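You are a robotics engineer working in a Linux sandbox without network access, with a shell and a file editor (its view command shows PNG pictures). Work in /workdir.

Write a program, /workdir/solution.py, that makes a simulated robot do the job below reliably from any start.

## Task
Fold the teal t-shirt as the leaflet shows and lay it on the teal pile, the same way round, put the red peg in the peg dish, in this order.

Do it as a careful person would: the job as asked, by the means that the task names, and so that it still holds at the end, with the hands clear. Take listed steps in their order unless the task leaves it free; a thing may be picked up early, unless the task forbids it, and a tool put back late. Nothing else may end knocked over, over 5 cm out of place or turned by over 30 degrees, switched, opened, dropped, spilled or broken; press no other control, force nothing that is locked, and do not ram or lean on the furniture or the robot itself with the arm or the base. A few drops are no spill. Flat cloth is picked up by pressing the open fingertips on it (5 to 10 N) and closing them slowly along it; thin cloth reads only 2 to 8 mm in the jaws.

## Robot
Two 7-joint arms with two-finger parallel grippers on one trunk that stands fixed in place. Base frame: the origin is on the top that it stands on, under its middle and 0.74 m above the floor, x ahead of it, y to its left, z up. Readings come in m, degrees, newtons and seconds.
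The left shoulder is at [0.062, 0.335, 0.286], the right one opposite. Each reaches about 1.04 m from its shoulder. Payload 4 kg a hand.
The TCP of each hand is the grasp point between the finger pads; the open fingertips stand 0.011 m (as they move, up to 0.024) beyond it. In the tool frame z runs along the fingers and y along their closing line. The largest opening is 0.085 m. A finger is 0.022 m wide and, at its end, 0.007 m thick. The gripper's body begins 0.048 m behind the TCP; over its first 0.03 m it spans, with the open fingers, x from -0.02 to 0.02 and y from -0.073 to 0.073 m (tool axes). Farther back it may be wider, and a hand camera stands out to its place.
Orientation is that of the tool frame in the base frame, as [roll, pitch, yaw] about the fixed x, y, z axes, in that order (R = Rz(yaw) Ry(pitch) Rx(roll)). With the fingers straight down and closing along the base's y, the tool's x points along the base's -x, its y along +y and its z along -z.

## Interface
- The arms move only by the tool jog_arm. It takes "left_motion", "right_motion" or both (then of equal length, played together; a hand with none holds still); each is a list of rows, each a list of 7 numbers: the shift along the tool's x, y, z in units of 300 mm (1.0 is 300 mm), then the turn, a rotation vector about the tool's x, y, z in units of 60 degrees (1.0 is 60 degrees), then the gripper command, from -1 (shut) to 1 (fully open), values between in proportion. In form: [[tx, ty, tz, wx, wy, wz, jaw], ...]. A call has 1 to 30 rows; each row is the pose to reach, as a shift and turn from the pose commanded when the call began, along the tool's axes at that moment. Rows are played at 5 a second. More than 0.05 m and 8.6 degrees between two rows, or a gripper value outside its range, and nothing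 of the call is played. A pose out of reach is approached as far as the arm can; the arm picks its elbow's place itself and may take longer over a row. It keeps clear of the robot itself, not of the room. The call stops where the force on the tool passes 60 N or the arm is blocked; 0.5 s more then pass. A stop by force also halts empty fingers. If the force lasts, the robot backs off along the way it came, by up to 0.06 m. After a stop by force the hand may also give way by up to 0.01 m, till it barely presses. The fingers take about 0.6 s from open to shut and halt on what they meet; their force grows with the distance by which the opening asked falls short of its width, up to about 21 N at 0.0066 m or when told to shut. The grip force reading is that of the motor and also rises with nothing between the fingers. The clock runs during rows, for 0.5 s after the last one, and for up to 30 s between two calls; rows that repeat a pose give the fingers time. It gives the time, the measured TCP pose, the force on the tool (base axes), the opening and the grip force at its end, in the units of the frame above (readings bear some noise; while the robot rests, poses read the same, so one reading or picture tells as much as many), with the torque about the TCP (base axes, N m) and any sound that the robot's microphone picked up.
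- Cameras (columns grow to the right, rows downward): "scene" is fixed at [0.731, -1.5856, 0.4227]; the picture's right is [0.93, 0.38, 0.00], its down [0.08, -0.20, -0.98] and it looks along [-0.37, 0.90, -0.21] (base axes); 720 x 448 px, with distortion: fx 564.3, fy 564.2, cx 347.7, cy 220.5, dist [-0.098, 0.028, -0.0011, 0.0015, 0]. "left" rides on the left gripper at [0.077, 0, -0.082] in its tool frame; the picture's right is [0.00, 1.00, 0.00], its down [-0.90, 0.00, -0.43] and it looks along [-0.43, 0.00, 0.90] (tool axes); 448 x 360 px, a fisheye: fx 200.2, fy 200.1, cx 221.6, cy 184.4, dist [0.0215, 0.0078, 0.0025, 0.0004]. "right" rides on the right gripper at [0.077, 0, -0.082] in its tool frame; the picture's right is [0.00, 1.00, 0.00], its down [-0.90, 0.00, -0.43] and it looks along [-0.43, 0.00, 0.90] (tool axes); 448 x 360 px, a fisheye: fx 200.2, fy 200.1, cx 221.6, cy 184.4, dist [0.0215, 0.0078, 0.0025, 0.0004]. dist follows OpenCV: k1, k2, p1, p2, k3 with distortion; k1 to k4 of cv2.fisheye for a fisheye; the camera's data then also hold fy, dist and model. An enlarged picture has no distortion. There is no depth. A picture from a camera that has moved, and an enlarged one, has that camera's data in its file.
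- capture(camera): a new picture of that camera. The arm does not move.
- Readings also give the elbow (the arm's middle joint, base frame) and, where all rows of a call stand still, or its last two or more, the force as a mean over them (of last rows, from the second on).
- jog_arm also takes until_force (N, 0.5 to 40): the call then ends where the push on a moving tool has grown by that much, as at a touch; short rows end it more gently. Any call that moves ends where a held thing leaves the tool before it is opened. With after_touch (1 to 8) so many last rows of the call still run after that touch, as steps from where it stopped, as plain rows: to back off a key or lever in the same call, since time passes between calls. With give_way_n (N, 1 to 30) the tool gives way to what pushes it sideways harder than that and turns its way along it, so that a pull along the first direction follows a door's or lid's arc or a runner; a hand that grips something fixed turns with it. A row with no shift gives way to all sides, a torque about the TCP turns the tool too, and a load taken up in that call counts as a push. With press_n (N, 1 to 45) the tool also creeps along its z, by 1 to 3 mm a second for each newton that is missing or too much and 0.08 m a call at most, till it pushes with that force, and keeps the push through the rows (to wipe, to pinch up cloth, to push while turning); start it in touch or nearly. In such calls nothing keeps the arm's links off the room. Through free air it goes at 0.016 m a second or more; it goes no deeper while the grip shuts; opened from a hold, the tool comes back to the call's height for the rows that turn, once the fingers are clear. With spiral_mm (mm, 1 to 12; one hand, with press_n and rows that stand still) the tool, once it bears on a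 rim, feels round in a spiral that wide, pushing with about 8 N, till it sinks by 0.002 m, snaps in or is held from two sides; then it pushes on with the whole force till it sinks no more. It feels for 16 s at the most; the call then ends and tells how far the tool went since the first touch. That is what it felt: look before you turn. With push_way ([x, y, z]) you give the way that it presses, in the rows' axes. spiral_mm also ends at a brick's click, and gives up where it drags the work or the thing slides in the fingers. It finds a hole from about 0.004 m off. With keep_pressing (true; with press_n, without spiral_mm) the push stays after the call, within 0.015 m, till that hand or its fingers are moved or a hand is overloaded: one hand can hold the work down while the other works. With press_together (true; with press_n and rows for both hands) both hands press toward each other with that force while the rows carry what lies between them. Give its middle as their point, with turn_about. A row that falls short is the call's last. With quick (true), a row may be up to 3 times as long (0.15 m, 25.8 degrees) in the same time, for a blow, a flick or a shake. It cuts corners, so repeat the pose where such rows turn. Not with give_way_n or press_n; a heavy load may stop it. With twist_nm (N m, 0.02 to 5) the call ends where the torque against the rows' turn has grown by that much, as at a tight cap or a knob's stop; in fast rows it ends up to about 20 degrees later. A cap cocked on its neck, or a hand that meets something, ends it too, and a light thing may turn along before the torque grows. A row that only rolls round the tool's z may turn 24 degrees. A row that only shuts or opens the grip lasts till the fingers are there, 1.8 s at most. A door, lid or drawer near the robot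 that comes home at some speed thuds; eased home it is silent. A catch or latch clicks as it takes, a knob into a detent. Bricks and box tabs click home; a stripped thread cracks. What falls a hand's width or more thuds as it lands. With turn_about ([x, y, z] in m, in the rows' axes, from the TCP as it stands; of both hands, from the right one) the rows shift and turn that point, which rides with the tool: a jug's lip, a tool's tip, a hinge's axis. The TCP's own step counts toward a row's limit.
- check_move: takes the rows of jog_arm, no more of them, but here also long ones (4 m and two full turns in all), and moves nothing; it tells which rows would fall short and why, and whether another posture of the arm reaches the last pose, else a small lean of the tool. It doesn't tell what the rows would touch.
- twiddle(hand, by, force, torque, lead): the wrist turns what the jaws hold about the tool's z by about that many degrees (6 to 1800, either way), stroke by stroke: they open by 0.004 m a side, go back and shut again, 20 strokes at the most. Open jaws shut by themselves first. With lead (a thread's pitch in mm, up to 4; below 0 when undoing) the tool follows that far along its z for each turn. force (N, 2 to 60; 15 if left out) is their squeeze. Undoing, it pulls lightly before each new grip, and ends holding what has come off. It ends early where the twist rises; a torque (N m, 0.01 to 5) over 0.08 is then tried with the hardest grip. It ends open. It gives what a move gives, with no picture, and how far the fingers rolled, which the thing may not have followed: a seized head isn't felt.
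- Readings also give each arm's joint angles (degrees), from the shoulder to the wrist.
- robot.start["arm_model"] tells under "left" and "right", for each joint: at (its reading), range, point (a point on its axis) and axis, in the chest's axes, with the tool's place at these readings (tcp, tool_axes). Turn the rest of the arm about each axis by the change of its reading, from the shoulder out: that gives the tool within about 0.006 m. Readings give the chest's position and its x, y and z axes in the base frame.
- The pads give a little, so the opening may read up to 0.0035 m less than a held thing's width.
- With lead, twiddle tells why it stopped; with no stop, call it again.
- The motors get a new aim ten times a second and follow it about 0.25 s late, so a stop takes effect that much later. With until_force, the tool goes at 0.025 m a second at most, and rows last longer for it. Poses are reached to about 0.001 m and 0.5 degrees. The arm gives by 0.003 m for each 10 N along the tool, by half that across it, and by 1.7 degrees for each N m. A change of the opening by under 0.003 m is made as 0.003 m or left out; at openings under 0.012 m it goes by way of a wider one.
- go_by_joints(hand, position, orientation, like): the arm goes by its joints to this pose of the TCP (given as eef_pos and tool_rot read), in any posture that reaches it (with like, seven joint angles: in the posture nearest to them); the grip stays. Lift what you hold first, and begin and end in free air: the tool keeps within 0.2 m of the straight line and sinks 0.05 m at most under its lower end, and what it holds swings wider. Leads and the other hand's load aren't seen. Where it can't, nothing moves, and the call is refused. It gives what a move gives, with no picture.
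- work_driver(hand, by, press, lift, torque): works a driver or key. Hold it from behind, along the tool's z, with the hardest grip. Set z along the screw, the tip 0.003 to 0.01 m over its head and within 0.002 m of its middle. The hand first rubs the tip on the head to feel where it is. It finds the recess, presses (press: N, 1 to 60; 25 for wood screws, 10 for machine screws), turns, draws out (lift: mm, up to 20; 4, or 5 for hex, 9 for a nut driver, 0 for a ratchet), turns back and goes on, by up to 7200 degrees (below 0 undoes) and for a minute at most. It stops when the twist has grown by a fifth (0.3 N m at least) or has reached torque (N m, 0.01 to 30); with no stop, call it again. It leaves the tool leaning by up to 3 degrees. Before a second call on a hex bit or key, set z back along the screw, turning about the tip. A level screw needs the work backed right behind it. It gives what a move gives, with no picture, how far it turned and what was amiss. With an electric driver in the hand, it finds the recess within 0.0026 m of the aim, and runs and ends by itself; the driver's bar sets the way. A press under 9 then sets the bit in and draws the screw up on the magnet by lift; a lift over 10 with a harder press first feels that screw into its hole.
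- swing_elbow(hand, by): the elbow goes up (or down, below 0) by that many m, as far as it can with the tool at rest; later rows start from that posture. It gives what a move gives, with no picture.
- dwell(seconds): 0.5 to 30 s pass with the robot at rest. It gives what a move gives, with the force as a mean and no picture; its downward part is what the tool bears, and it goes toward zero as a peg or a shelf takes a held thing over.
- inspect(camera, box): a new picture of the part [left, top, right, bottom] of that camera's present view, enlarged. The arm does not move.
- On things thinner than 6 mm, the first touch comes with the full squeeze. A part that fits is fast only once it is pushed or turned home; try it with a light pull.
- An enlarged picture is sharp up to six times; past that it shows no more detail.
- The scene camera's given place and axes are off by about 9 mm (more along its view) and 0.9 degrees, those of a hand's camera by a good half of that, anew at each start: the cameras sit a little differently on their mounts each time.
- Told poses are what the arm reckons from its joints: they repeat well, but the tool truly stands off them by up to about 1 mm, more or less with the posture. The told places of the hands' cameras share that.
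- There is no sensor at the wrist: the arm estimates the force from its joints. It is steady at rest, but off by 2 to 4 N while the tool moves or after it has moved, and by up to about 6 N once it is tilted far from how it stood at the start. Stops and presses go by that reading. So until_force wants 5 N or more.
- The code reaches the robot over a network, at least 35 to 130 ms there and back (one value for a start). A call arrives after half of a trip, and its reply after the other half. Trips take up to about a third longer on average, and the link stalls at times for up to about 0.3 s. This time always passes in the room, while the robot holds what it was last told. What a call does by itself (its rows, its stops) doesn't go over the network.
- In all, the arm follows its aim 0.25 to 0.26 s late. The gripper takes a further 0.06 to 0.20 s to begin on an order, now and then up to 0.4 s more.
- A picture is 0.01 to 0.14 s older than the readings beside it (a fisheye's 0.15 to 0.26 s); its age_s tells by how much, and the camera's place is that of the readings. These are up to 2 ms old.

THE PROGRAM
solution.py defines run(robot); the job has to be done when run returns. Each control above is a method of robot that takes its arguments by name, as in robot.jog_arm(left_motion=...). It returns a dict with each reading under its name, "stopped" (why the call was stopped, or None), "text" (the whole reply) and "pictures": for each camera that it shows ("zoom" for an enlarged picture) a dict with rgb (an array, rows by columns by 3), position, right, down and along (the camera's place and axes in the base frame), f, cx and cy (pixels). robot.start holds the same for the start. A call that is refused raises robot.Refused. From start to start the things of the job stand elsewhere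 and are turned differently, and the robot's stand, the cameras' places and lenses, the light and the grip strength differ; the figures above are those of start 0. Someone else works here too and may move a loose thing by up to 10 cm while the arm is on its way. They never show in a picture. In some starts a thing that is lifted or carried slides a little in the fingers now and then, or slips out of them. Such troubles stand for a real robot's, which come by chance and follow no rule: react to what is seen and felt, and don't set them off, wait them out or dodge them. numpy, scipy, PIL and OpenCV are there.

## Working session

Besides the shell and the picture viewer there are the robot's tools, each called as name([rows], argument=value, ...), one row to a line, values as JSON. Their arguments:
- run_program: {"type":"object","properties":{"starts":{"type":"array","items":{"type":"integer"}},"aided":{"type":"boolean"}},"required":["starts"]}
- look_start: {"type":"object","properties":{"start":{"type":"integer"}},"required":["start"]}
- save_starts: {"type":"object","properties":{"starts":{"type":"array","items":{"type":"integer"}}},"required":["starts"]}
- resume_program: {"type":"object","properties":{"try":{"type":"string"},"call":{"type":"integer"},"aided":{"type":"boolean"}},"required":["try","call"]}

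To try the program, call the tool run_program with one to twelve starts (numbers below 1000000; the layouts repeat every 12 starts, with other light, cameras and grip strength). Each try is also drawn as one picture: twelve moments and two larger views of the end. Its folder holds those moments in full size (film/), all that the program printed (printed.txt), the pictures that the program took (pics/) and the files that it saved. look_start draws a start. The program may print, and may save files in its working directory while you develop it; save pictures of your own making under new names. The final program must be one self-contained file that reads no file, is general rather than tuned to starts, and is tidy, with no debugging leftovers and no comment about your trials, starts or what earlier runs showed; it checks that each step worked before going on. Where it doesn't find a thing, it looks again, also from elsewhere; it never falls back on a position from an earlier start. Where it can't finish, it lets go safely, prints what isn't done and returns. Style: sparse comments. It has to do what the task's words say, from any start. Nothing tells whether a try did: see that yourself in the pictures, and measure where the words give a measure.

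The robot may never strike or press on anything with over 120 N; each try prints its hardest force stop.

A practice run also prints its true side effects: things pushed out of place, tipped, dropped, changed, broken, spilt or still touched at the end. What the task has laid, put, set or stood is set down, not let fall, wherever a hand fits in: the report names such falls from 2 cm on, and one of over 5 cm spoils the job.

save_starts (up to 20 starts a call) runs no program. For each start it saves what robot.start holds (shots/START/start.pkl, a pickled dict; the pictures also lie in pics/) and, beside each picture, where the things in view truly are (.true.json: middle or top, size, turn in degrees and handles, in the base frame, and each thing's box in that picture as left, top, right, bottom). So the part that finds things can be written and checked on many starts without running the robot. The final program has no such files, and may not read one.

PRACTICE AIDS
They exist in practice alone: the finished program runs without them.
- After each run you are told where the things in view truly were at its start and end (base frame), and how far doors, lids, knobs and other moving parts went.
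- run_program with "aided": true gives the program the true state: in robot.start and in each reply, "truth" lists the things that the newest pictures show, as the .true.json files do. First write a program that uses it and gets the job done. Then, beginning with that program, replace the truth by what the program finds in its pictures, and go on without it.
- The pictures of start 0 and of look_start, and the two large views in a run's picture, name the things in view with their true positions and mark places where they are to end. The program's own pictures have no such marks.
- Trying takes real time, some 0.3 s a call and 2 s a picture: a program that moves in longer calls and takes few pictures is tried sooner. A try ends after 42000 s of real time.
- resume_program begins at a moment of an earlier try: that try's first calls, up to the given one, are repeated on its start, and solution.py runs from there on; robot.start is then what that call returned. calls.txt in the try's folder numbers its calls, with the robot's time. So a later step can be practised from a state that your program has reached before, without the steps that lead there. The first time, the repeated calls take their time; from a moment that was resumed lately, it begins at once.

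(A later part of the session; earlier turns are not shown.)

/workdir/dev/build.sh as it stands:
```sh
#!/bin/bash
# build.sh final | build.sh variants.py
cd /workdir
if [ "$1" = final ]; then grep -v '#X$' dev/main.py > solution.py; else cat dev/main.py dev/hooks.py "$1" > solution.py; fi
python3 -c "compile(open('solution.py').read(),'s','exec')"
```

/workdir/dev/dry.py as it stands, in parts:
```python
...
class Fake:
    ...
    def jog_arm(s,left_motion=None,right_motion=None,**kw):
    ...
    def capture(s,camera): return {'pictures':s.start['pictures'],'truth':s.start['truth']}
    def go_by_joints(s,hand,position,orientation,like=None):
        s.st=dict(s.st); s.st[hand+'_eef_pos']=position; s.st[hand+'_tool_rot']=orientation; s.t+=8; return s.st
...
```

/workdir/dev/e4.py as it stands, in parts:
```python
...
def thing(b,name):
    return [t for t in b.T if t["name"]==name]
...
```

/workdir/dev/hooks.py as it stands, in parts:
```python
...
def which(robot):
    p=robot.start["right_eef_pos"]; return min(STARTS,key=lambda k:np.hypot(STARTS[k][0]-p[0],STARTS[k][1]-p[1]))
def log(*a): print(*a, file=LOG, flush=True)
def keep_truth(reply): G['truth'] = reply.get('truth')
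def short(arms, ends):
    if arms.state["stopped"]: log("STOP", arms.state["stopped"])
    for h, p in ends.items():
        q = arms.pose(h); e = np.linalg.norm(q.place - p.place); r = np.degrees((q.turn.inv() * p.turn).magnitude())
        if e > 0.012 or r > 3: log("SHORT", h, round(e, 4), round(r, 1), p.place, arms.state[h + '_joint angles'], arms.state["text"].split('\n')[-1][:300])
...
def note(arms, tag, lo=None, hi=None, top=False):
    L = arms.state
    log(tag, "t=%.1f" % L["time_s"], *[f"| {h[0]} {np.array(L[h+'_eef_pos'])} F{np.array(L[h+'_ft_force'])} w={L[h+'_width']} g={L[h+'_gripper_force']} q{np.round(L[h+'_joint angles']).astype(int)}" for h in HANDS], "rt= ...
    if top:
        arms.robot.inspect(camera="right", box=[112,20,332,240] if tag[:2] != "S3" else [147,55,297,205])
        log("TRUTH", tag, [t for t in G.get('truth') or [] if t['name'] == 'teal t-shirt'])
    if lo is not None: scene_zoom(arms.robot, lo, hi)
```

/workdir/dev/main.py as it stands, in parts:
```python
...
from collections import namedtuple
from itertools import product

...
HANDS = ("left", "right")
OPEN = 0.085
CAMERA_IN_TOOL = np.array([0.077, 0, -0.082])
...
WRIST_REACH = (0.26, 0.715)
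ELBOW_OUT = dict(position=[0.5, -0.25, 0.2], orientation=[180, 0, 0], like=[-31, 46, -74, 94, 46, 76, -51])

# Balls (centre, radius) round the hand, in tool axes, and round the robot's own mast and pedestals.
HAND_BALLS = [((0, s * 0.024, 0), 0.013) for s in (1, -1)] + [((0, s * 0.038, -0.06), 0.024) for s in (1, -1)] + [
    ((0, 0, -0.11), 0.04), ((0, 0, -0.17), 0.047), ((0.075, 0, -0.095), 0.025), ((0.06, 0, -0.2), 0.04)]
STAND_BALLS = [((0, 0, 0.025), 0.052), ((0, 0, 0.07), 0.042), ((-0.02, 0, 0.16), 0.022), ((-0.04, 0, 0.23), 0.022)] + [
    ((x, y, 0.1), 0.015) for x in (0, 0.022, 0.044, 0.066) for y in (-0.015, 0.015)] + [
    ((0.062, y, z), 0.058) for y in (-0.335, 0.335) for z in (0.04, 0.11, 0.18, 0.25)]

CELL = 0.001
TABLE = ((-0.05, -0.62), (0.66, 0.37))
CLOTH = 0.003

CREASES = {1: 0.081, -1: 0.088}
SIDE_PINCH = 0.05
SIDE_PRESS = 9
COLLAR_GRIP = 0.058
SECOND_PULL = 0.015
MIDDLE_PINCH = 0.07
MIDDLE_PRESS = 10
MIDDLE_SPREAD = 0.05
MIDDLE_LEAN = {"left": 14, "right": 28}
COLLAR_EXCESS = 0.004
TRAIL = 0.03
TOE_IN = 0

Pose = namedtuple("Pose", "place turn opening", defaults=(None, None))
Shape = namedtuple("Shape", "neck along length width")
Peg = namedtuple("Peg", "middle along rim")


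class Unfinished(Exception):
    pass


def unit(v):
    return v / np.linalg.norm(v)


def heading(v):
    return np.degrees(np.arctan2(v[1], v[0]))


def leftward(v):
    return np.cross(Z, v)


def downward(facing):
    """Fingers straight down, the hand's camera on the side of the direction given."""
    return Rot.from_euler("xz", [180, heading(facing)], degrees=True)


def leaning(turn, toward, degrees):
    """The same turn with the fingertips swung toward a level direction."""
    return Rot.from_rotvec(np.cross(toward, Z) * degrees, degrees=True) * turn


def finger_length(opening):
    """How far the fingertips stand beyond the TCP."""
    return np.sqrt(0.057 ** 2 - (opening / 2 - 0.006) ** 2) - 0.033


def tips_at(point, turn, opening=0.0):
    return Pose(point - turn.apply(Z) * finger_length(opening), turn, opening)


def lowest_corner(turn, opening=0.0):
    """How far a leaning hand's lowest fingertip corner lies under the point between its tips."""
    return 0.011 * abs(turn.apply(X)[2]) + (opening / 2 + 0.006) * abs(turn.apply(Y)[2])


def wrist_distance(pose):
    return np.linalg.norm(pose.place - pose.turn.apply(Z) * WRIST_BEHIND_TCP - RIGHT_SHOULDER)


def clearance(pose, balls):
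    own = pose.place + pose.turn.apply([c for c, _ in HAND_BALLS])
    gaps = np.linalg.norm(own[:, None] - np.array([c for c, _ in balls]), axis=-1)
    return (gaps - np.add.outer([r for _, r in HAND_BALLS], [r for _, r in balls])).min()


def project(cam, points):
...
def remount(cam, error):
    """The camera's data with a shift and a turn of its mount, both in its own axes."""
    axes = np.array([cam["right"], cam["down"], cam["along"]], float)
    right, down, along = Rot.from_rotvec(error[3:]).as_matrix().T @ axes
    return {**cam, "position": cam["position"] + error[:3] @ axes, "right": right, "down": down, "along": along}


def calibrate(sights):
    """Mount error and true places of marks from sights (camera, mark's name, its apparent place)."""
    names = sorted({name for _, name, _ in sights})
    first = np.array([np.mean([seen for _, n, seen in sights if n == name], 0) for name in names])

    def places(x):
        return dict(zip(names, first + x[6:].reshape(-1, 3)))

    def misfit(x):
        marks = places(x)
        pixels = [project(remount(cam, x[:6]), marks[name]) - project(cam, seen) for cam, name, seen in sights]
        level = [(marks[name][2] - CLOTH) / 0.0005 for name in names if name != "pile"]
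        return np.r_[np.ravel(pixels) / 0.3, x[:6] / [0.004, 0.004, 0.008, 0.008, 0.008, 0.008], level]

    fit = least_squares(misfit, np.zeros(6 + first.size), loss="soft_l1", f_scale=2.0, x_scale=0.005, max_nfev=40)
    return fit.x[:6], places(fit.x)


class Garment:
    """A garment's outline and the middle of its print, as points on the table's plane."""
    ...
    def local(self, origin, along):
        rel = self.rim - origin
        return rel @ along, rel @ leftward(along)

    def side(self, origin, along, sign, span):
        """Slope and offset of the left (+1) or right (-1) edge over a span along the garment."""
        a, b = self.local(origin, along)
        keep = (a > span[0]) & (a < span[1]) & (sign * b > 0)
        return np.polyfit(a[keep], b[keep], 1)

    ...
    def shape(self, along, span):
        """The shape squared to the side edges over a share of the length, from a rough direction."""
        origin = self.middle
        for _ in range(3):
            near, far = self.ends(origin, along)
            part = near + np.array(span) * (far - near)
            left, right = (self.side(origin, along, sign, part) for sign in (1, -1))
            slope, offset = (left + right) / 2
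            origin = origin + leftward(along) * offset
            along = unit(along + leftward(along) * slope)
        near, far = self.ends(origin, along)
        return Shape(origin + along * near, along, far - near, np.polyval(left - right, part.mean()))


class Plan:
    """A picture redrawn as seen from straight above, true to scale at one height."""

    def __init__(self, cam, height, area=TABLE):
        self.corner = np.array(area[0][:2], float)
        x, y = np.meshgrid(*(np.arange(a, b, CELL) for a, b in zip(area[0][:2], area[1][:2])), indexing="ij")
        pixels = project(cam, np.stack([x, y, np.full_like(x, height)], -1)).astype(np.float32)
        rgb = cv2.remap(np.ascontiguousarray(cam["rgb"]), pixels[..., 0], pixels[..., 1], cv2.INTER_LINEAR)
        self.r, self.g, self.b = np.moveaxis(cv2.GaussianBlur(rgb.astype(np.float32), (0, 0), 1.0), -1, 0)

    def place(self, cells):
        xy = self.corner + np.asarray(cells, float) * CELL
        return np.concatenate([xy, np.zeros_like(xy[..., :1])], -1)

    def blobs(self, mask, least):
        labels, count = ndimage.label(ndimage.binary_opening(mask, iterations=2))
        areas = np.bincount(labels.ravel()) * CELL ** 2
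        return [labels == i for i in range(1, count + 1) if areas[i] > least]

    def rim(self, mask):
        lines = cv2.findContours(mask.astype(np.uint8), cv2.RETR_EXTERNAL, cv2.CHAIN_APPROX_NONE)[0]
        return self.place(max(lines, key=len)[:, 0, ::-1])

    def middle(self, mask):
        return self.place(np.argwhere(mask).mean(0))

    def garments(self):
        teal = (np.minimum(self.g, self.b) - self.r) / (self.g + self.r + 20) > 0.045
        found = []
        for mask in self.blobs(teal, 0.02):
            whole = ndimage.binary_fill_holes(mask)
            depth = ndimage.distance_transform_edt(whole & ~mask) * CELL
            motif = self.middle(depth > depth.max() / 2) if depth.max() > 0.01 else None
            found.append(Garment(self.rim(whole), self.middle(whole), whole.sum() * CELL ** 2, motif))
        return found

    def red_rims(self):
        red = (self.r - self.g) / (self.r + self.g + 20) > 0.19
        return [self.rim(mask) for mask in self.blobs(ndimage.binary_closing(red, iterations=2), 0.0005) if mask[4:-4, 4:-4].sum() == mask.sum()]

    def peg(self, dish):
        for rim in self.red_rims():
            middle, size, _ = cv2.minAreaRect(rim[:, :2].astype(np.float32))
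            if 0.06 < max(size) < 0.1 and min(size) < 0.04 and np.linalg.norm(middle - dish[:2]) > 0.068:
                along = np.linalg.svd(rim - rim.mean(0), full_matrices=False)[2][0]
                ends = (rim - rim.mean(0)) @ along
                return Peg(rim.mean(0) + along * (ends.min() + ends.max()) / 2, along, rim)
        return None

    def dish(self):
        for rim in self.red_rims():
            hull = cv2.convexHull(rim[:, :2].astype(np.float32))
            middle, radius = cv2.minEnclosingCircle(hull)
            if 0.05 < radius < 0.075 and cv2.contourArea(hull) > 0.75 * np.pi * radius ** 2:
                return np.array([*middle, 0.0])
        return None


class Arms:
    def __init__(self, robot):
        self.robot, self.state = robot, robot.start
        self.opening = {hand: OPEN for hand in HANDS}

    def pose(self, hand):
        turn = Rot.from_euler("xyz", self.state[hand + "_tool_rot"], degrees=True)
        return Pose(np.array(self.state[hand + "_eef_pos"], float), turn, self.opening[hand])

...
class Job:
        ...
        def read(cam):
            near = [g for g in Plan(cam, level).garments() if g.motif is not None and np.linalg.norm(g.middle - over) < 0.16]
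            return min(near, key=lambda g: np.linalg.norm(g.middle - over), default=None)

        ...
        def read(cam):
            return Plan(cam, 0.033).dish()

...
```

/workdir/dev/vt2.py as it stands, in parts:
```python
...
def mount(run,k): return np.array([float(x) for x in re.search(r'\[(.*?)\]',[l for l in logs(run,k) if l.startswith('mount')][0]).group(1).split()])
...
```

View /workdir/pics/z.png

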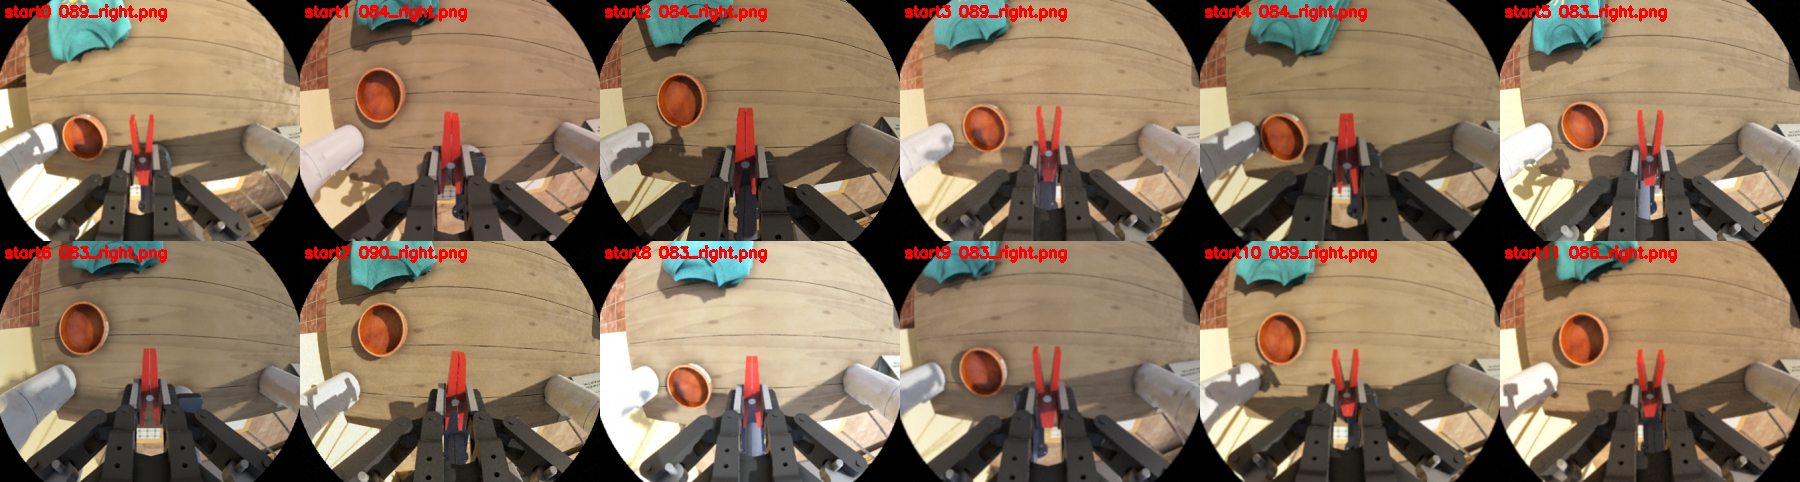

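```bash
cd /workdir/dev; grep -hE "^(shut|S1 up)" ../runs/008_start*/log.txt | grep -oE "w=[-0-9.]+" | tr '\n' ' '; cp main.py main_v5.py; python3 - <<'EOF'
s=open('main.py').read()
head=s[:s.index('class Arms:')]
head=head[:head.index('CELL = 0.001')]+'''CELL = 0.001
TABLE = ((-0.05, -0.62), (0.66, 0.37))
CLOTH = 0.003
STRIP_LEVEL = 0.009
PEG_LEVEL = 0.012
RIM_LEVEL = 0.033

# Sides are numbered +1 (the robot's left) and -1; creases are measured from the shirt's centre line.
SIDES = {"left": 1, "right": -1}
CREASES = {1: 0.083, -1: 0.089}
SIDE_TILTS = {1: {"left": 25, "right": 25}, -1: {"left": 0, "right": 40}}
SIDE_PINCH = 0.05
SIDE_PRESS = 9
SECOND_PULL = 0.012
MIDDLE_PINCH = 0.06
MIDDLE_PRESS = 10
MIDDLE_SPREAD = 0.04
MIDDLE_LEAN = {"left": 14, "right": 28}
TOE_IN = 6
TRAIL = 0.05
PAT_HEIGHT = 0.01

Pose = namedtuple("Pose", "place turn opening", defaults=(None, None))
Shape = namedtuple("Shape", "neck along length width")
Peg = namedtuple("Peg", "middle along length")


'''+head[head.index('class Unfinished'):]
head=head.replace('''def calibrate(sights):''','''def ridden(cam, now, then):
    """The camera's data as they would be with its hand at another pose."""
    spin = then.turn * now.turn.inv()
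    return {**cam, "position": then.place + spin.apply(cam["position"] - now.place),
            **{axis: spin.apply(cam[axis]) for axis in ("right", "down", "along")}}


def calibrate(sights):''')
head=head[:head.index('class Plan:')]
head=head.replace('''        return Shape(origin + along * near, along, far - near, np.polyval(left - right, part.mean()))
''','''        return Shape(origin + along * near, along, far - near, np.polyval(left - right, part.mean()))

    def shape_by_print(self, along):
        """The same, but with its centre line through the print, however the sides are folded."""
        shape = self.shape(along, (0.5, 0.93))
        near, far = self.ends(self.motif, shape.along)
        return shape._replace(neck=self.motif + shape.along * near, length=far - near)

    def reach(self, shape, sign):
        return (sign * self.local(shape.neck, shape.along)[1]).max()
''')
head=head.replace('''def wrist_distance(pose):''','''def across_strip(hand, along, tilt=0.0, toe=0.0):
    """Jaws closing along the strip, the hand leaning out to its own side and tilted ahead."""
    outward = SIDES[hand] * leftward(along)
    return leaning(leaning(downward(outward), -outward, MIDDLE_LEAN[hand] + toe), -along, tilt)


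def at_middle(hand, point, along, tilt=0.0, opening=0.0, toe=0.0):
    return tips_at(point + SIDES[hand] * leftward(along) * MIDDLE_SPREAD, across_strip(hand, along, tilt, toe), opening)


def wrist_distance(pose):''')
body='''class Plan:
    """A picture redrawn as seen from straight above, true to scale at one height."""

    def __init__(self, cam, height, area=TABLE):
        x, y = np.meshgrid(*(np.arange(a, b, CELL) for a, b in zip(area[0][:2], area[1][:2])), indexing="ij")
        self.points = np.stack([x, y, np.zeros_like(x)], -1)
        pixels = project(cam, self.points + height * Z).astype(np.float32)
        rgb = cv2.remap(np.ascontiguousarray(cam["rgb"]), pixels[..., 0], pixels[..., 1], cv2.INTER_LINEAR)
        r, g, b = np.moveaxis(cv2.GaussianBlur(rgb.astype(np.float32), (0, 0), 1.0), -1, 0)
        self.teal = (np.minimum(g, b) - r) / (g + r + 20)
        self.red = (r - g) / (r + g + 20) > 0.19
        self.crimson = r + b - 2 * g

    def blobs(self, mask, least):
        labels, count = ndimage.label(ndimage.binary_opening(mask, iterations=2))
        areas = np.bincount(labels.ravel()) * CELL ** 2
        return [labels == i for i in range(1, count + 1) if areas[i] > least]

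    def rim(self, mask):
        lines = cv2.findContours(mask.astype(np.uint8), cv2.RETR_EXTERNAL, cv2.CHAIN_APPROX_NONE)[0]
        columns, rows = max(lines, key=len)[:, 0].T
        return self.points[rows, columns]

    def garments(self):
        """The teal garments that show their print."""
        found = []
        for mask in self.blobs(self.teal > 0.045, 0.02):
            whole = ndimage.binary_fill_holes(mask)
            depth = ndimage.distance_transform_edt(whole & ~mask) * CELL
            if depth.max() > 0.008:
                motif = self.points[depth > depth.max() / 2].mean(0)
                found.append(Garment(self.rim(whole), self.points[whole].mean(0), whole.sum() * CELL ** 2, motif))
        return found

    def garment_near(self, point):
        near = [g for g in self.garments() if np.linalg.norm((g.middle - point)[:2]) < 0.16]
        return min(near, key=lambda g: np.linalg.norm(g.middle - point), default=None)

    def has_moved(self, garment):
        """Whether cloth now shows in a band round the garment's known outline."""
        outside = np.ones(self.teal.shape, np.uint8)
        cv2.fillPoly(outside, [np.round((garment.rim - self.points[0, 0]) / CELL).astype(np.int32)[:, 1::-1]], 0)
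        gap = ndimage.distance_transform_edt(outside) * CELL
        log("spill", [int(((gap > g) & (gap < 0.04) & (self.teal > 0.1)).sum()) for g in (0.005, 0.01, 0.015, 0.02)])  #X
        return ((gap > 0.015) & (gap < 0.04) & (self.teal > 0.1)).sum() * CELL ** 2 > 0.0012

    def red_rims(self):
        """Outlines of the red things that lie wholly inside the plan."""
        blobs = self.blobs(ndimage.binary_closing(self.red, iterations=2), 0.0005)
        return [self.rim(mask) for mask in blobs if mask[4:-4, 4:-4].sum() == mask.sum()]

    def peg(self, dish):
        """The peg, if it lies outside the dish."""
        for rim in self.red_rims():
            middle, size, _ = cv2.minAreaRect(rim[:, :2].astype(np.float32))
            if 0.06 < max(size) < 0.1 and min(size) < 0.04 and np.linalg.norm(middle - dish[:2]) > 0.068:
                along = np.linalg.svd(rim - rim.mean(0), full_matrices=False)[2][0]
                ends = (rim - rim.mean(0)) @ along
                return Peg(rim.mean(0) + along * (ends.min() + ends.max()) / 2, along, np.ptp(ends))
        return None

    def dish(self):
        for rim in self.red_rims():
            hull = cv2.convexHull(rim[:, :2].astype(np.float32))
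            middle, radius = cv2.minEnclosingCircle(hull)
            if 0.05 < radius < 0.075 and cv2.contourArea(hull) > 0.75 * np.pi * radius ** 2:
                return np.array([*middle, 0.0])
        return None

    def has_peg_in(self, dish):
        ridge = ndimage.white_tophat(self.crimson, size=round(0.025 / CELL)) > 25
        return (ridge & (np.linalg.norm(self.points - dish, axis=-1) < 0.042)).sum() * CELL ** 2 > 0.0004

    def red_reach(self, origin, along):
        """How far red goes on from a point, in a narrow lane."""
        rel = self.points[ndimage.binary_opening(self.red)] - origin
        return (rel @ along)[abs(rel @ leftward(along)) < 0.018].max(initial=0)


class Arms:
    def __init__(self, robot):
        self.robot, self.state = robot, robot.start
        self.opening = {hand: OPEN for hand in HANDS}

    def pose(self, hand):
        turn = Rot.from_euler("xyz", self.state[hand + "_tool_rot"], degrees=True)
        return Pose(np.array(self.state[hand + "_eef_pos"], float), turn, self.opening[hand])

    def holding(self):
        return {hand for hand in HANDS if self.opening[hand] == 0 and self.state[hand + "_width"] > 0.0016}

    def rows(self, hand, path):
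        now = self.pose(hand)
        back = now.turn.inv()
        return [[*back.apply(p.place - now.place) / 0.3, *(back * p.turn).as_rotvec(degrees=True) / 60,
                 np.clip(2 * p.opening / OPEN - 1, -1, 1)] for p in path]

    def play(self, paths, **options):
        """Plays one pose a row for each hand, and goes on if a hand loses its hold. True if it ended at a touch."""
        while any(paths.values()):
            held, done = self.holding(), 30
            self.state = self.robot.jog_arm(**{hand + "_motion": np.array(self.rows(hand, path[:done])).tolist()
                                               for hand, path in paths.items()}, **options)
            short(self, {h: p[:30][-1] for h, p in paths.items()})  #X
            stopped = self.state["stopped"]
            if stopped:
                done = int(np.argmin(sum(np.linalg.norm([p.place - self.pose(hand).place for p in path[:done]], axis=1)
                                         for hand, path in paths.items())))
            self.opening.update({hand: path[:max(done, 1)][-1].opening for hand, path in paths.items()})
            if stopped and "until_force" in options:
                return True
            if stopped and not held - self.holding():
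                raise Unfinished(stopped)
            paths = {hand: path[done:] for hand, path in paths.items()}
        return False

    def move(self, left=None, right=None, step=0.047, rest=0, **options):
        """Takes the hands through their waypoints together; a waypoint's missing parts are kept."""
        ways = {hand: way if isinstance(way, list) else [way] for hand, way in zip(HANDS, (left, right)) if way}
        paths = {hand: [self.pose(hand)] for hand in ways}
        for goals in zip(*ways.values()):
            legs = {}
            for hand, goal in zip(ways, goals):
                start = paths[hand][-1]
                goal = Pose(*(old if new is None else new for old, new in zip(start, goal)))
                legs[hand] = start, goal.place - start.place, (start.turn.inv() * goal.turn).as_rotvec(), goal.opening - start.opening
            rows = int(max(max(np.linalg.norm(shift) / step, np.linalg.norm(turn) / 0.14) for _, shift, turn, _ in legs.values())) + 1
            for hand, (start, shift, turn, widen) in legs.items():
                paths[hand] += [Pose(start.place + shift * t, start.turn * Rot.from_rotvec(turn * t), start.opening + widen * t)
                                for t in np.arange(1, rows + 1) / rows]
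        return self.play({hand: path[1:] + path[-1:] * rest for hand, path in paths.items()}, **options)

    def both(self, pose_at, waypoints, **options):
        self.move(**{hand: [pose_at(hand, *waypoint) for waypoint in waypoints] for hand in HANDS}, **options)

    def gather(self, grips, opening, force, thickness):
        """Presses the open fingertips on the cloth and shuts them slowly, one finger staying put."""
        self.move(**{hand: [tips_at(point + Z * (thickness + gap + lowest_corner(turn)), turn, opening) for gap in (0.04, 0.008, -0.002)]
                     for hand, (point, turn, _) in grips.items()})
        rows = round(opening / 0.005)
        paths = {hand: [] for hand in grips}
        for (hand, (point, turn, way)), share in product(grips.items(), np.minimum(np.arange(1, rows + 3) / rows, 1)):
            left = opening * (1 - share)
            pose = tips_at(point + way * opening / 2 * share, turn, left)
            pose.place[2] = self.pose(hand).place[2] - 0.85 * (finger_length(left) - finger_length(opening)) * turn.apply(Z)[2]
            paths[hand].append(pose)
        self.play(paths, press_n=force)
        note(self, "shut")  #X

    def pinch(self, grips, opening, force, thickness):
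        """grips: hand -> (point on the cloth, turn, way to the finger that stays put). True if all hold cloth."""
        for extra in (0, 3):
            self.gather(grips, opening, force + extra, thickness)
            grips = {hand: grip for hand, grip in grips.items() if hand not in self.holding()}
            if not grips:
                return True
        self.let_go()
        return False

    def let_go(self):
        """Sets down whatever is held, opens the hands and lifts them clear."""
        high = [hand for hand in self.holding() if self.pose(hand).place[2] > 0.045]
        if high:
            self.move(**{hand: Pose(self.pose(hand).place * (X + Y) + 0.028 * Z) for hand in high}, step=0.02, until_force=8)
        self.move(**{hand: Pose(None, None, max(self.opening[hand], 0.04)) for hand in HANDS}, rest=2)
        self.move(**{hand: Pose(np.maximum(self.pose(hand).place, [-1, -1, 0.2])) for hand in HANDS})


class Job:
    def __init__(self, robot):
        self.robot, self.arms = robot, Arms(robot)
        self.mount = np.zeros(6)
        self.pile = self.pile_level = self.stack = None

    def picture(self):
        reply = self.robot.capture(camera="right")
        keep_truth(reply)  #X
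        return remount(reply["pictures"]["right"], self.mount)

    def look(self, over, height, facing=X):
        """A picture by the right hand's camera from straight above a point."""
        turn = leaning(downward(facing), facing, 10)
        place = np.array([over[0], over[1], height]) - turn.apply(CAMERA_IN_TOOL)
        self.arms.move(right=Pose(place, turn), rest=2)
        return self.picture()

    def search(self, over, height, read):
        """Looks from above a point, and from round about it, till read(picture) finds the thing."""
        for shift in (0 * Z, 0.05 * Z - 0.08 * Y, 0.05 * X + 0.04 * Y, 0.06 * Z + 0.08 * X - 0.16 * Y):
            found = read(self.look(over + shift, height + shift[2]))
            if found is not None:
                return found
        return None

    def find(self, what, over, height, read):
        found = self.search(over, height, read)
        if found is None:
            raise Unfinished(f"could not find {what}")
        return found

    def find_garment(self, what, shape, level):
        middle = shape.neck + shape.along * shape.length / 2
        return self.find(what, middle + 0.02 * X, 0.42, lambda cam: Plan(cam, level).garment_near(middle))

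    def survey(self):
        """Finds shirt and pile and, from several views of them, how the right camera sits on its mount."""
        self.arms.move(left=[Pose(np.array([0.42, 0.25, 0.3]), downward(-Y)), Pose(LEFT_PARK, downward(X))],
                       right=[Pose(np.array([0.45, -0.33, 0.33])), Pose(np.array([0.43, -0.28, 0.36]))])
        views = [self.look((0.36, -0.28), 0.45, -X)]
        self.arms.state = self.robot.go_by_joints(hand="right", **ELBOW_OUT)
        for outlooks in OUTLOOKS:
            views += [self.look(over, height) for over, height in outlooks]
            sights, shapes = self.sights(views)
            if len(shapes) == 2:
                self.mount, marks = calibrate(sights)
                self.pile, self.pile_level = shapes["pile"], marks["pile"][2]
                log("mount", self.mount, marks, self.pile)  #X
                return shapes["shirt"]
        raise Unfinished("could not find a spread shirt and a pile, both print up")

    @staticmethod
    def sights(views):
        """The marks that the views show, and rough shapes of the shirt and the pile."""
        sights, shapes = [], {}
        for cam in views:
            for garment in Plan(cam, CLOTH).garments():
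                name = "shirt" if garment.area > 0.09 else "pile"
                marks = {name: garment.motif}
                if np.linalg.norm((garment.middle - cam["position"])[:2]) < 0.12:
                    if name == "shirt":
                        shapes[name] = shape = garment.shape(unit(garment.middle - garment.motif), (0.5, 0.93))
                        marks.update(neck=shape.neck, hem=shape.neck + shape.along * shape.length)
                    else:
                        shapes[name] = garment.shape(unit(garment.motif - garment.middle), (0.25, 0.8))
                sights += [(cam, mark, place + CLOTH * Z) for mark, place in marks.items()]
        return sights, shapes

    def fold_shirt(self):
        """Looks at the shirt before each fold and makes the one that is due."""
        shape, level = self.survey(), CLOTH
        length = shape.length
        for _ in range(8):
            shirt = self.find_garment("the shirt", shape, level)
            shape = shirt.shape_by_print(shape.along)
            reaches = {sign: shirt.reach(shape, sign) for sign in CREASES}
            log("shirt", shape, reaches)  #X
            if level != CLOTH: note(self.arms, "S", (0.12, -0.4, 0), (0.6, -0.03, 0.03), True)  #X
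            if abs(shape.length - length) > 0.06:
                raise Unfinished("the shirt no longer lies stretched out")
            unfolded = [sign for sign in CREASES if reaches[sign] > CREASES[sign] + 0.028]
            if unfolded:
                laid = self.fold_side(shirt, level, shape, unfolded[0], reaches, len(unfolded) == 1)
                if laid:
                    shape, level = laid, STRIP_LEVEL
            elif self.fold_onto_pile(shirt, shirt.shape(shape.along, (0.25, 0.75))):
                return
        raise Unfinished("the folds did not take")

    def fold_side(self, shirt, level, start, sign, reaches, last):
        """Lifts a side's crease and lays it down with side and sleeve underneath. Returns the shirt's new place."""
        arms, crease, tilts = self.arms, CREASES[sign], SIDE_TILTS[sign]
        if last:
            goal = start._replace(neck=start.neck + sign * leftward(start.along) * SECOND_PULL)
            folded = -sign * np.polyval(shirt.side(start.neck, start.along, -sign, (0.05, 0.4)), 0.2)
            swing = folded + crease - SIDE_PINCH / 2
        else:
            pile = self.pile
            pile_side = min((pile.neck + pile.along * a - leftward(pile.along) * pile.width / 2)[1] for a in (0, pile.length))
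            goal = start._replace(neck=np.array([0.152, min(-0.095, pile_side - 0.085) - crease, 0]), along=X)
            swing = reaches[sign] - crease + 0.01
        hang = max(reaches[sign] - crease - SIDE_PINCH / 2, 0.1)
        stations = {"left": 0.055, "right": start.length - 0.05}
        outward, outward_then = sign * leftward(start.along), sign * leftward(goal.along)
        points = {hand: start.neck + start.along * a + outward * crease for hand, a in stations.items()}
        laid = {hand: goal.neck + goal.along * (a - 0.002 * SIDES[hand]) + outward_then * (crease - SIDE_PINCH / 2)
                for hand, a in stations.items()}

        def rising(hand, share):
            arc = share * np.pi / 2
            ridge = points[hand] - outward * SIDE_PINCH / 2
            point = ridge + (laid[hand] - outward_then * swing - ridge) * ((1 - np.cos(arc) + share) / 2 if last else share)
            turn = leaning(downward(start.along + (goal.along - start.along) * share), -outward_then, tilts[hand] * share / 2)
            return tips_at(point + Z * (0.004 + (hang + 0.012) * (np.sin(arc) + share) / 2), turn)

        def laying(hand, out, height, tilt=1.0, opening=0.0):
            turn = leaning(downward(goal.along), -outward_then, tilts[hand] * tilt)
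            return tips_at(laid[hand] + outward_then * out + Z * height, turn, opening)

        arms.move(left=[Pose(np.array([0.3, 0.05, 0.2]), downward(X), SIDE_PINCH), Pose(points["left"] + [0.04, 0.05, 0.14])],
                  right=[Pose(points["right"] + [-0.03, 0, 0.2], downward(X), SIDE_PINCH), Pose(points["right"] + 0.14 * Z)], rest=1)
        grips = {hand: (point, downward(start.along), -outward) for hand, point in points.items()}
        ready = not Plan(self.picture(), level).has_moved(shirt) and arms.pinch(grips, SIDE_PINCH, SIDE_PRESS, CLOTH)
        if ready:
            arms.both(rising, [(0.1,), (0.25,), (0.4,), (0.55,), (0.7,), (0.85,), (1,)], step=0.04)
            note(arms, "up")  #X
            arms.both(laying, [(0.02 - swing, hang - 0.003, 0.7), (0.045 - swing, hang - 0.022, 0.9), (-0.56 * swing, 0.068),
                               (-0.42 * swing, 0.048), (-0.28 * swing, 0.032), (-0.14 * swing, 0.021), (0, 0.016)], step=0.03)
            note(arms, "low")  #X
            arms.both(laying, [(0.002, 0.018, 1, 0.012), (0.004, 0.019, 1, 0.022), (0.008, 0.02, 1, 0.024), (0.025, 0.022, 0.8, 0.024),
                               (0.045, 0.024, 0.6, 0.024), (0.055, 0.05, 0.4, 0.024), (0.04, 0.11, 0.1, 0.024)])
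        arms.move(left=[Pose(np.array([0.28, 0.0, 0.2]), downward(X), OPEN), Pose(np.array([0.33, 0.15, 0.25]))],
                  right=[Pose(laid["right"] + [-0.03, 0, 0.2], downward(X), OPEN), Pose(laid["right"] + [-0.1, 0, 0.26])])
        return goal if ready else None

    def fold_onto_pile(self, shirt, strip):
        """Lifts the strip by its middle and drapes both halves on the pile, the collar's on top."""
        arms = self.arms
        arms.move(left=Pose(LEFT_PARK))
        self.pile = self.find_garment("the pile", self.pile, self.pile_level).shape(self.pile.along, (0.25, 0.8))
        log("strip", strip, self.pile)  #X
        middle, left = strip.neck + strip.along * (strip.length / 2 - 0.004), leftward(strip.along)
        apart = {hand: Pose(middle + sign * left * 0.13 + 0.15 * Z, across_strip(hand, strip.along), MIDDLE_PINCH) for hand, sign in SIDES.items()}
        arms.move(right=Pose(middle - 0.13 * Y + 0.28 * Z, downward(X - Y)))
        arms.move(left=[Pose(np.array([0.38, 0.2, 0.24]), downward(X + Y)), apart["left"]],
                  right=[Pose(middle - 0.13 * Y + 0.22 * Z), apart["right"]], rest=1)
        grips = {hand: (middle + sign * left * MIDDLE_SPREAD, apart[hand].turn, -strip.along) for hand, sign in SIDES.items()}
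        ready = not Plan(self.picture(), STRIP_LEVEL).has_moved(shirt) and arms.pinch(grips, MIDDLE_PINCH, MIDDLE_PRESS, 0.008)
        if ready:
            hang = strip.length / 2 - MIDDLE_PINCH / 2 + 0.004
            middle = middle - strip.along * MIDDLE_PINCH / 2
            arms.both(lambda hand, height: at_middle(hand, middle + Z * height, strip.along, toe=TOE_IN * min(1, height / 0.15)),
                      [(0.02,), (0.06,), (0.15,), (hang + self.pile_level + 0.024,)], step=0.035)
            note(arms, "up")  #X
            if not arms.holding():
                raise Unfinished("the shirt slipped out of both hands")
            middle = self.drape(hang)
        arms.move(left=[Pose(middle + [0, 0.15, 0.2], downward(X + Y), OPEN), Pose(LEFT_PARK, downward(X))],
                  right=[Pose(middle + [-0.04, -0.1, 0.2], downward(X - Y), OPEN), Pose(middle + [-0.1, -0.08, 0.27], downward(X))])
        return ready

    def drape(self, hang):
        """Draws the hanging shirt onto the pile from its collar end and pats the fold. Returns where the hands let go."""
        arms, pile = self.arms, self.pile
        top = Z * (self.pile_level + 0.008)
        laid = pile.neck + pile.along * (pile.length + 0.004 - MIDDLE_PINCH / 2) + top
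        tilt = next((t for t in range(30, 0, -2)
                     if wrist_distance(at_middle("right", laid + 0.03 * Z + 0.015 * pile.along, pile.along, t)) < WRIST_REACH[1]), 0)
        log("tilt", tilt)  #X

        def over_pile(hand, ahead, height, share=1.0, opening=0.0):
            return at_middle(hand, laid + pile.along * ahead + Z * height, pile.along, tilt * share, opening, TOE_IN * min(1, height / 0.1))

        def trailing(height):
            return 0.028 - height - TRAIL * min(1, (height - 0.028) / 0.06), height

        def patting(hand, height):
            turn = across_strip(hand, pile.along)
            point = pile.neck + pile.along * (pile.length - PAT_BACK) + SIDES[hand] * leftward(pile.along) * (pile.width / 2 - 0.02)
            return tips_at(point + top + Z * (height + lowest_corner(turn)), turn, 0.04)

        start = trailing(hang - 0.02)[0] - 0.035
        arms.both(over_pile, [(start, hang + 0.016, 0.3)], step=0.035)
        arms.robot.capture(camera="right")  #X
        arms.both(over_pile, [(start + 0.015, hang - 0.012, 0.5), (*trailing(hang - 0.02), 0.7), (*trailing(0.12), 0.9), trailing(0.088)], step=0.025)
        note(arms, "lay1", (0.2, 0, 0), (0.6, 0.33, 0.18))  #X
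        arms.both(over_pile, [trailing(0.06), trailing(0.04), (0, 0.028)], step=0.025)
        note(arms, "lay2")  #X
        arms.both(over_pile, [(0.002, 0.03, 1, 0.025), (0.004, 0.031, 1, 0.038), (0.008, 0.032, 1, 0.04), (0.02, 0.045, 0.8, 0.04),
                              (0.02, 0.075, 0.5, 0.04)])
        arms.both(patting, [(0.065,), (0.035,), (PAT_HEIGHT,)], step=0.03, rest=2)
        note(arms, "pat")  #X
        arms.both(patting, [(0.08,)], step=0.03)
        return laid

    def overhang(self):
        """How far the shirt now stands out over the pile's outline."""
        pile = self.pile
        self.stack = self.find_garment("the shirt on the pile", pile, self.pile_level + 0.024)
        note(self.arms, "S3", pile.neck + pile.along * 0.1 - [0.14, 0.13, 0], pile.neck + pile.along * 0.1 + [0.14, 0.13, 0.09], True)  #X
        a, b = self.stack.local(pile.neck, pile.along)
        neck = self.stack.ends(pile.neck, pile.along)[0]
        log("overhang", abs(b).max() - pile.width / 2, a.max() - pile.length, -neck)  #X
        return max(abs(b).max() - pile.width / 2, a.max() - pile.length, -neck)

    def obstacles(self):
        return STAND_BALLS + [(point + Z * (self.pile_level + 0.028), 0.02) for point in self.stack.rim[::20]]

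    def peg_grip(self, peg, dish):
        """The grip across the peg that keeps the hand best clear of its surroundings."""
        balls = self.obstacles() + [(dish + [0.055 * np.cos(a), 0.055 * np.sin(a), 0.028], 0.01) for a in np.arange(0, 2 * np.pi, 0.3)]
        options = []
        for facing, shift, pitch, roll in product((peg.along, -peg.along), (0, -0.012, 0.012), (0, -6, 6, -14, 14, -22, 22), (0, -10, 10)):
            turn = leaning(leaning(downward(facing), facing, pitch), leftward(facing), roll)
            pose = tips_at(peg.middle + facing * shift + Z * (0.002 + lowest_corner(turn, 0.03)), turn, 0.02)._replace(opening=0.044)
            if facing[0] > -0.45 and WRIST_REACH[0] < wrist_distance(pose) < WRIST_REACH[1]:
                awkward = 0.0002 * abs(pitch) + 0.0005 * abs(roll) + 0.2 * abs(shift) - 0.001 * facing[0]
                options.append((min(clearance(pose, balls), 0.02) - awkward, pose))
        score, pose = max(options, key=lambda option: option[0], default=(-1, None))
        log("grip score", score)  #X
        if score < -0.015:
            raise Unfinished("the hand does not fit where the peg lies")
        return pose

    def pick_peg(self, peg, dish):
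        """Returns the grip, or None if the peg has moved or is not in the hand."""
        arms, grip = self.arms, self.peg_grip(peg, dish)
        hover = grip.place - grip.turn.apply(Z) * 0.09
        arms.move(right=[Pose(hover * (X + Y) + 0.2 * Z, grip.turn), Pose(hover, None, 0.06)], rest=2)
        seen = Plan(self.picture(), PEG_LEVEL, (peg.middle - 0.1, peg.middle + 0.1)).peg(dish)
        log("peg", peg, seen)  #X
        if seen and np.linalg.norm(seen.middle - peg.middle) < 0.012 and abs(seen.along @ peg.along) > 0.97:
            arms.move(right=Pose((hover + grip.place) / 2, None, grip.opening))
            if not arms.move(right=grip, step=0.01, until_force=12):
                arms.move(right=grip._replace(opening=0.0), rest=1)
            note(arms, "peg shut")  #X
        arms.move(right=[Pose(hover), Pose(hover + 0.06 * Z)], step=0.03)
        return grip if arms.holding() else None

    def place_peg(self, grip, peg, dish):
        arms = self.arms
        beside = np.array([max(dish[0], 0.19), dish[1] - 0.16, 0])
        dish = self.find("the dish", beside, 0.32, lambda cam: Plan(cam, RIM_LEVEL).dish())
        if not arms.holding():
            return
        ahead = peg.along * np.sign(peg.along @ grip.turn.apply(X))
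        in_hand = Plan(ridden(self.picture(), arms.pose("right"), grip), 0.003, (peg.middle - 0.075, peg.middle + 0.075))
        slide = np.clip(in_hand.red_reach(peg.middle, ahead) - peg.length / 2, -0.025, 0.025)
        log("dish", dish, "slide", slide)  #X
        options = []
        for yaw in range(-90, 91, 15):
            spin = Rot.from_euler("z", yaw - heading(ahead), degrees=True)
            pose = Pose(dish + spin.apply(grip.place - peg.middle - ahead * slide) + 0.005 * Z, spin * grip.turn)
            options.append((min(clearance(pose, self.obstacles()), 0.03) - 0.00005 * abs(yaw), pose))
        rest = max(options, key=lambda option: option[0])[1]
        arms.move(right=[Pose(rest.place + 0.15 * Z, rest.turn), Pose(rest.place + 0.045 * Z)], step=0.035)
        touched = arms.move(right=Pose(rest.place - 0.008 * Z), step=0.005, until_force=6)
        note(arms, "peg down")  #X
        if touched and arms.holding() and arms.pose("right").place[2] > rest.place[2] + 0.015:
            arms.move(right=Pose(rest.place + 0.15 * Z), step=0.03)
            return
        arms.move(right=Pose(None, None, 0.04), rest=1)
        arms.move(right=Pose(rest.place + 0.15 * Z), step=0.03)

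    def stow_peg(self):
        arms, around = self.arms, np.array([0.24, 0.07, 0])
        for _ in range(6):
            dish = self.find("the dish", around, 0.38, lambda cam: Plan(cam, RIM_LEVEL).dish())
            peg = self.search(around, 0.38, lambda cam: Plan(cam, PEG_LEVEL).peg(dish))
            if peg:
                grip = self.pick_peg(peg, dish)
                for _ in range(3):
                    if arms.holding():
                        self.place_peg(grip, peg, dish)
                if arms.holding():
                    raise Unfinished("the peg does not go down into the dish")
                arms.move(right=Pose(None, None, OPEN))
            cam = self.look((max(dish[0], 0.15), min(dish[1], 0.18)), 0.3)
            dish = Plan(cam, RIM_LEVEL).dish()
            if dish is not None and Plan(cam, 0.02, (dish - 0.07, dish + 0.07)).has_peg_in(dish):
                return
            if not peg:
                raise Unfinished("could not find the peg")
        raise Unfinished("could not get the peg into the dish")


def run(robot):
    job = Job(robot)
    variant(robot, job)  #X
    undone = "folding the t-shirt onto the pile and putting the peg in the dish"
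    try:
        job.fold_shirt()
        overhang = job.overhang()
        if overhang > 0.025:
            print(f"Not done neatly: the t-shirt stands out {overhang * 1000:.0f} mm over the pile.")
        undone = "putting the peg in the dish"
        job.stow_peg()
    except (Unfinished, robot.Refused) as trouble:
        print(f"Not done: {undone} ({trouble}).")
        with suppress(Unfinished, robot.Refused):
            job.arms.let_go()
'''
head=head.replace("from itertools import product","from contextlib import suppress\nfrom itertools import product")
head=head.replace('''
# Balls (centre''','''LEFT_PARK = np.array([0.36, 0.48, 0.28])
OUTLOOKS = [[((0.42, 0.14), 0.42), ((0.4, -0.08), 0.34), ((0.39, -0.29), 0.45)],
            [((0.4, -0.4), 0.45), ((0.3, -0.18), 0.45), ((0.44, 0.02), 0.42), ((0.32, 0.2), 0.42)]]

# Balls (centre''')
head=head.replace("PAT_HEIGHT = 0.01\n","PAT_HEIGHT = 0.01\nPAT_BACK = 0.04\n")
open('main.py','w').write(head+body)
EOF
cat > v7.py <<'EOF'
def variant(robot, job):
    k = which(robot); V = {}
    V["MIDDLE_SPREAD"] = [0.035, 0.042][k % 2]
    V["TOE_IN"] = [5, 9][k // 2 % 2]
    V["MIDDLE_PINCH"] = [0.05, 0.06][(k + k // 2 + k // 4) % 2]
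    V["TRAIL"] = [0.045, 0.06][k // 4 % 2]
    V["PAT_HEIGHT"] = [0.007, 0.011][k // 6]
    V["PAT_BACK"] = [0.035, 0.05][k // 3 % 2]
    globals().update(V); log(k, V, robot.start["right_eef_pos"])
EOF
./build.sh dev/v7.py; wc -l main.py; sed -n 1,75p main.py
```

```text
w=0.0 w=0.0 w=0.0 w=0.0 w=0.0 w=0.0 w=0.0 w=0.0851 w=0.0 w=0.0 w=0.0 w=0.0 w=0.0 w=0.0 w=0.0 w=0.0 w=0.0 w=0.0 w=0.0 w=0.0 w=0.0 w=0.0 w=0.0 w=0.0 678 main.py
"""Fold the t-shirt, lay it on the pile, then put the peg in its dish.

The shirt stays print up: each of the leaflet's three creases is pinched with both
hands, lifted, and laid down again so that the part beyond it trails underneath.
"""
from collections import namedtuple
from contextlib import suppress
from itertools import product

import cv2
import numpy as np
from scipy import ndimage
from scipy.optimize import least_squares
from scipy.spatial.transform import Rotation as Rot

X, Y, Z = np.eye(3)
HANDS = ("left", "right")
OPEN = 0.085
CAMERA_IN_TOOL = np.array([0.077, 0, -0.082])
RIGHT_SHOULDER = np.array([0.062, -0.335, 0.286])
WRIST_BEHIND_TCP = 0.31
WRIST_REACH = (0.26, 0.715)
ELBOW_OUT = dict(position=[0.5, -0.25, 0.2], orientation=[180, 0, 0], like=[-31, 46, -74, 94, 46, 76, -51])
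LEFT_PARK = np.array([0.36, 0.48, 0.28])
OUTLOOKS = [[((0.42, 0.14), 0.42), ((0.4, -0.08), 0.34), ((0.39, -0.29), 0.45)],
            [((0.4, -0.4), 0.45), ((0.3, -0.18), 0.45), ((0.44, 0.02), 0.42), ((0.32, 0.2), 0.42)]]

# Balls (centre, radius) round the hand, in tool axes, and round the robot's own mast and pedestals.
HAND_BALLS = [((0, s * 0.024, 0), 0.013) for s in (1, -1)] + [((0, s * 0.038, -0.06), 0.024) for s in (1, -1)] + [
    ((0, 0, -0.11), 0.04), ((0, 0, -0.17), 0.047), ((0.075, 0, -0.095), 0.025), ((0.06, 0, -0.2), 0.04)]
STAND_BALLS = [((0, 0, 0.025), 0.052), ((0, 0, 0.07), 0.042), ((-0.02, 0, 0.16), 0.022), ((-0.04, 0, 0.23), 0.022)] + [
    ((x, y, 0.1), 0.015) for x in (0, 0.022, 0.044, 0.066) for y in (-0.015, 0.015)] + [
    ((0.062, y, z), 0.058) for y in (-0.335, 0.335) for z in (0.04, 0.11, 0.18, 0.25)]

CELL = 0.001
TABLE = ((-0.05, -0.62), (0.66, 0.37))
CLOTH = 0.003
STRIP_LEVEL = 0.009
PEG_LEVEL = 0.012
RIM_LEVEL = 0.033

# Sides are numbered +1 (the robot's left) and -1; creases are measured from the shirt's centre line.
SIDES = {"left": 1, "right": -1}
CREASES = {1: 0.083, -1: 0.089}
SIDE_TILTS = {1: {"left": 25, "right": 25}, -1: {"left": 0, "right": 40}}
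SIDE_PINCH = 0.05
SIDE_PRESS = 9
SECOND_PULL = 0.012
MIDDLE_PINCH = 0.06
MIDDLE_PRESS = 10
MIDDLE_SPREAD = 0.04
MIDDLE_LEAN = {"left": 14, "right": 28}
TOE_IN = 6
TRAIL = 0.05
PAT_HEIGHT = 0.01
PAT_BACK = 0.04

Pose = namedtuple("Pose", "place turn opening", defaults=(None, None))
Shape = namedtuple("Shape", "neck along length width")
Peg = namedtuple("Peg", "middle along length")


class Unfinished(Exception):
    pass


def unit(v):
    return v / np.linalg.norm(v)


def heading(v):
    return np.degrees(np.arctan2(v[1], v[0]))


def leftward(v):
```

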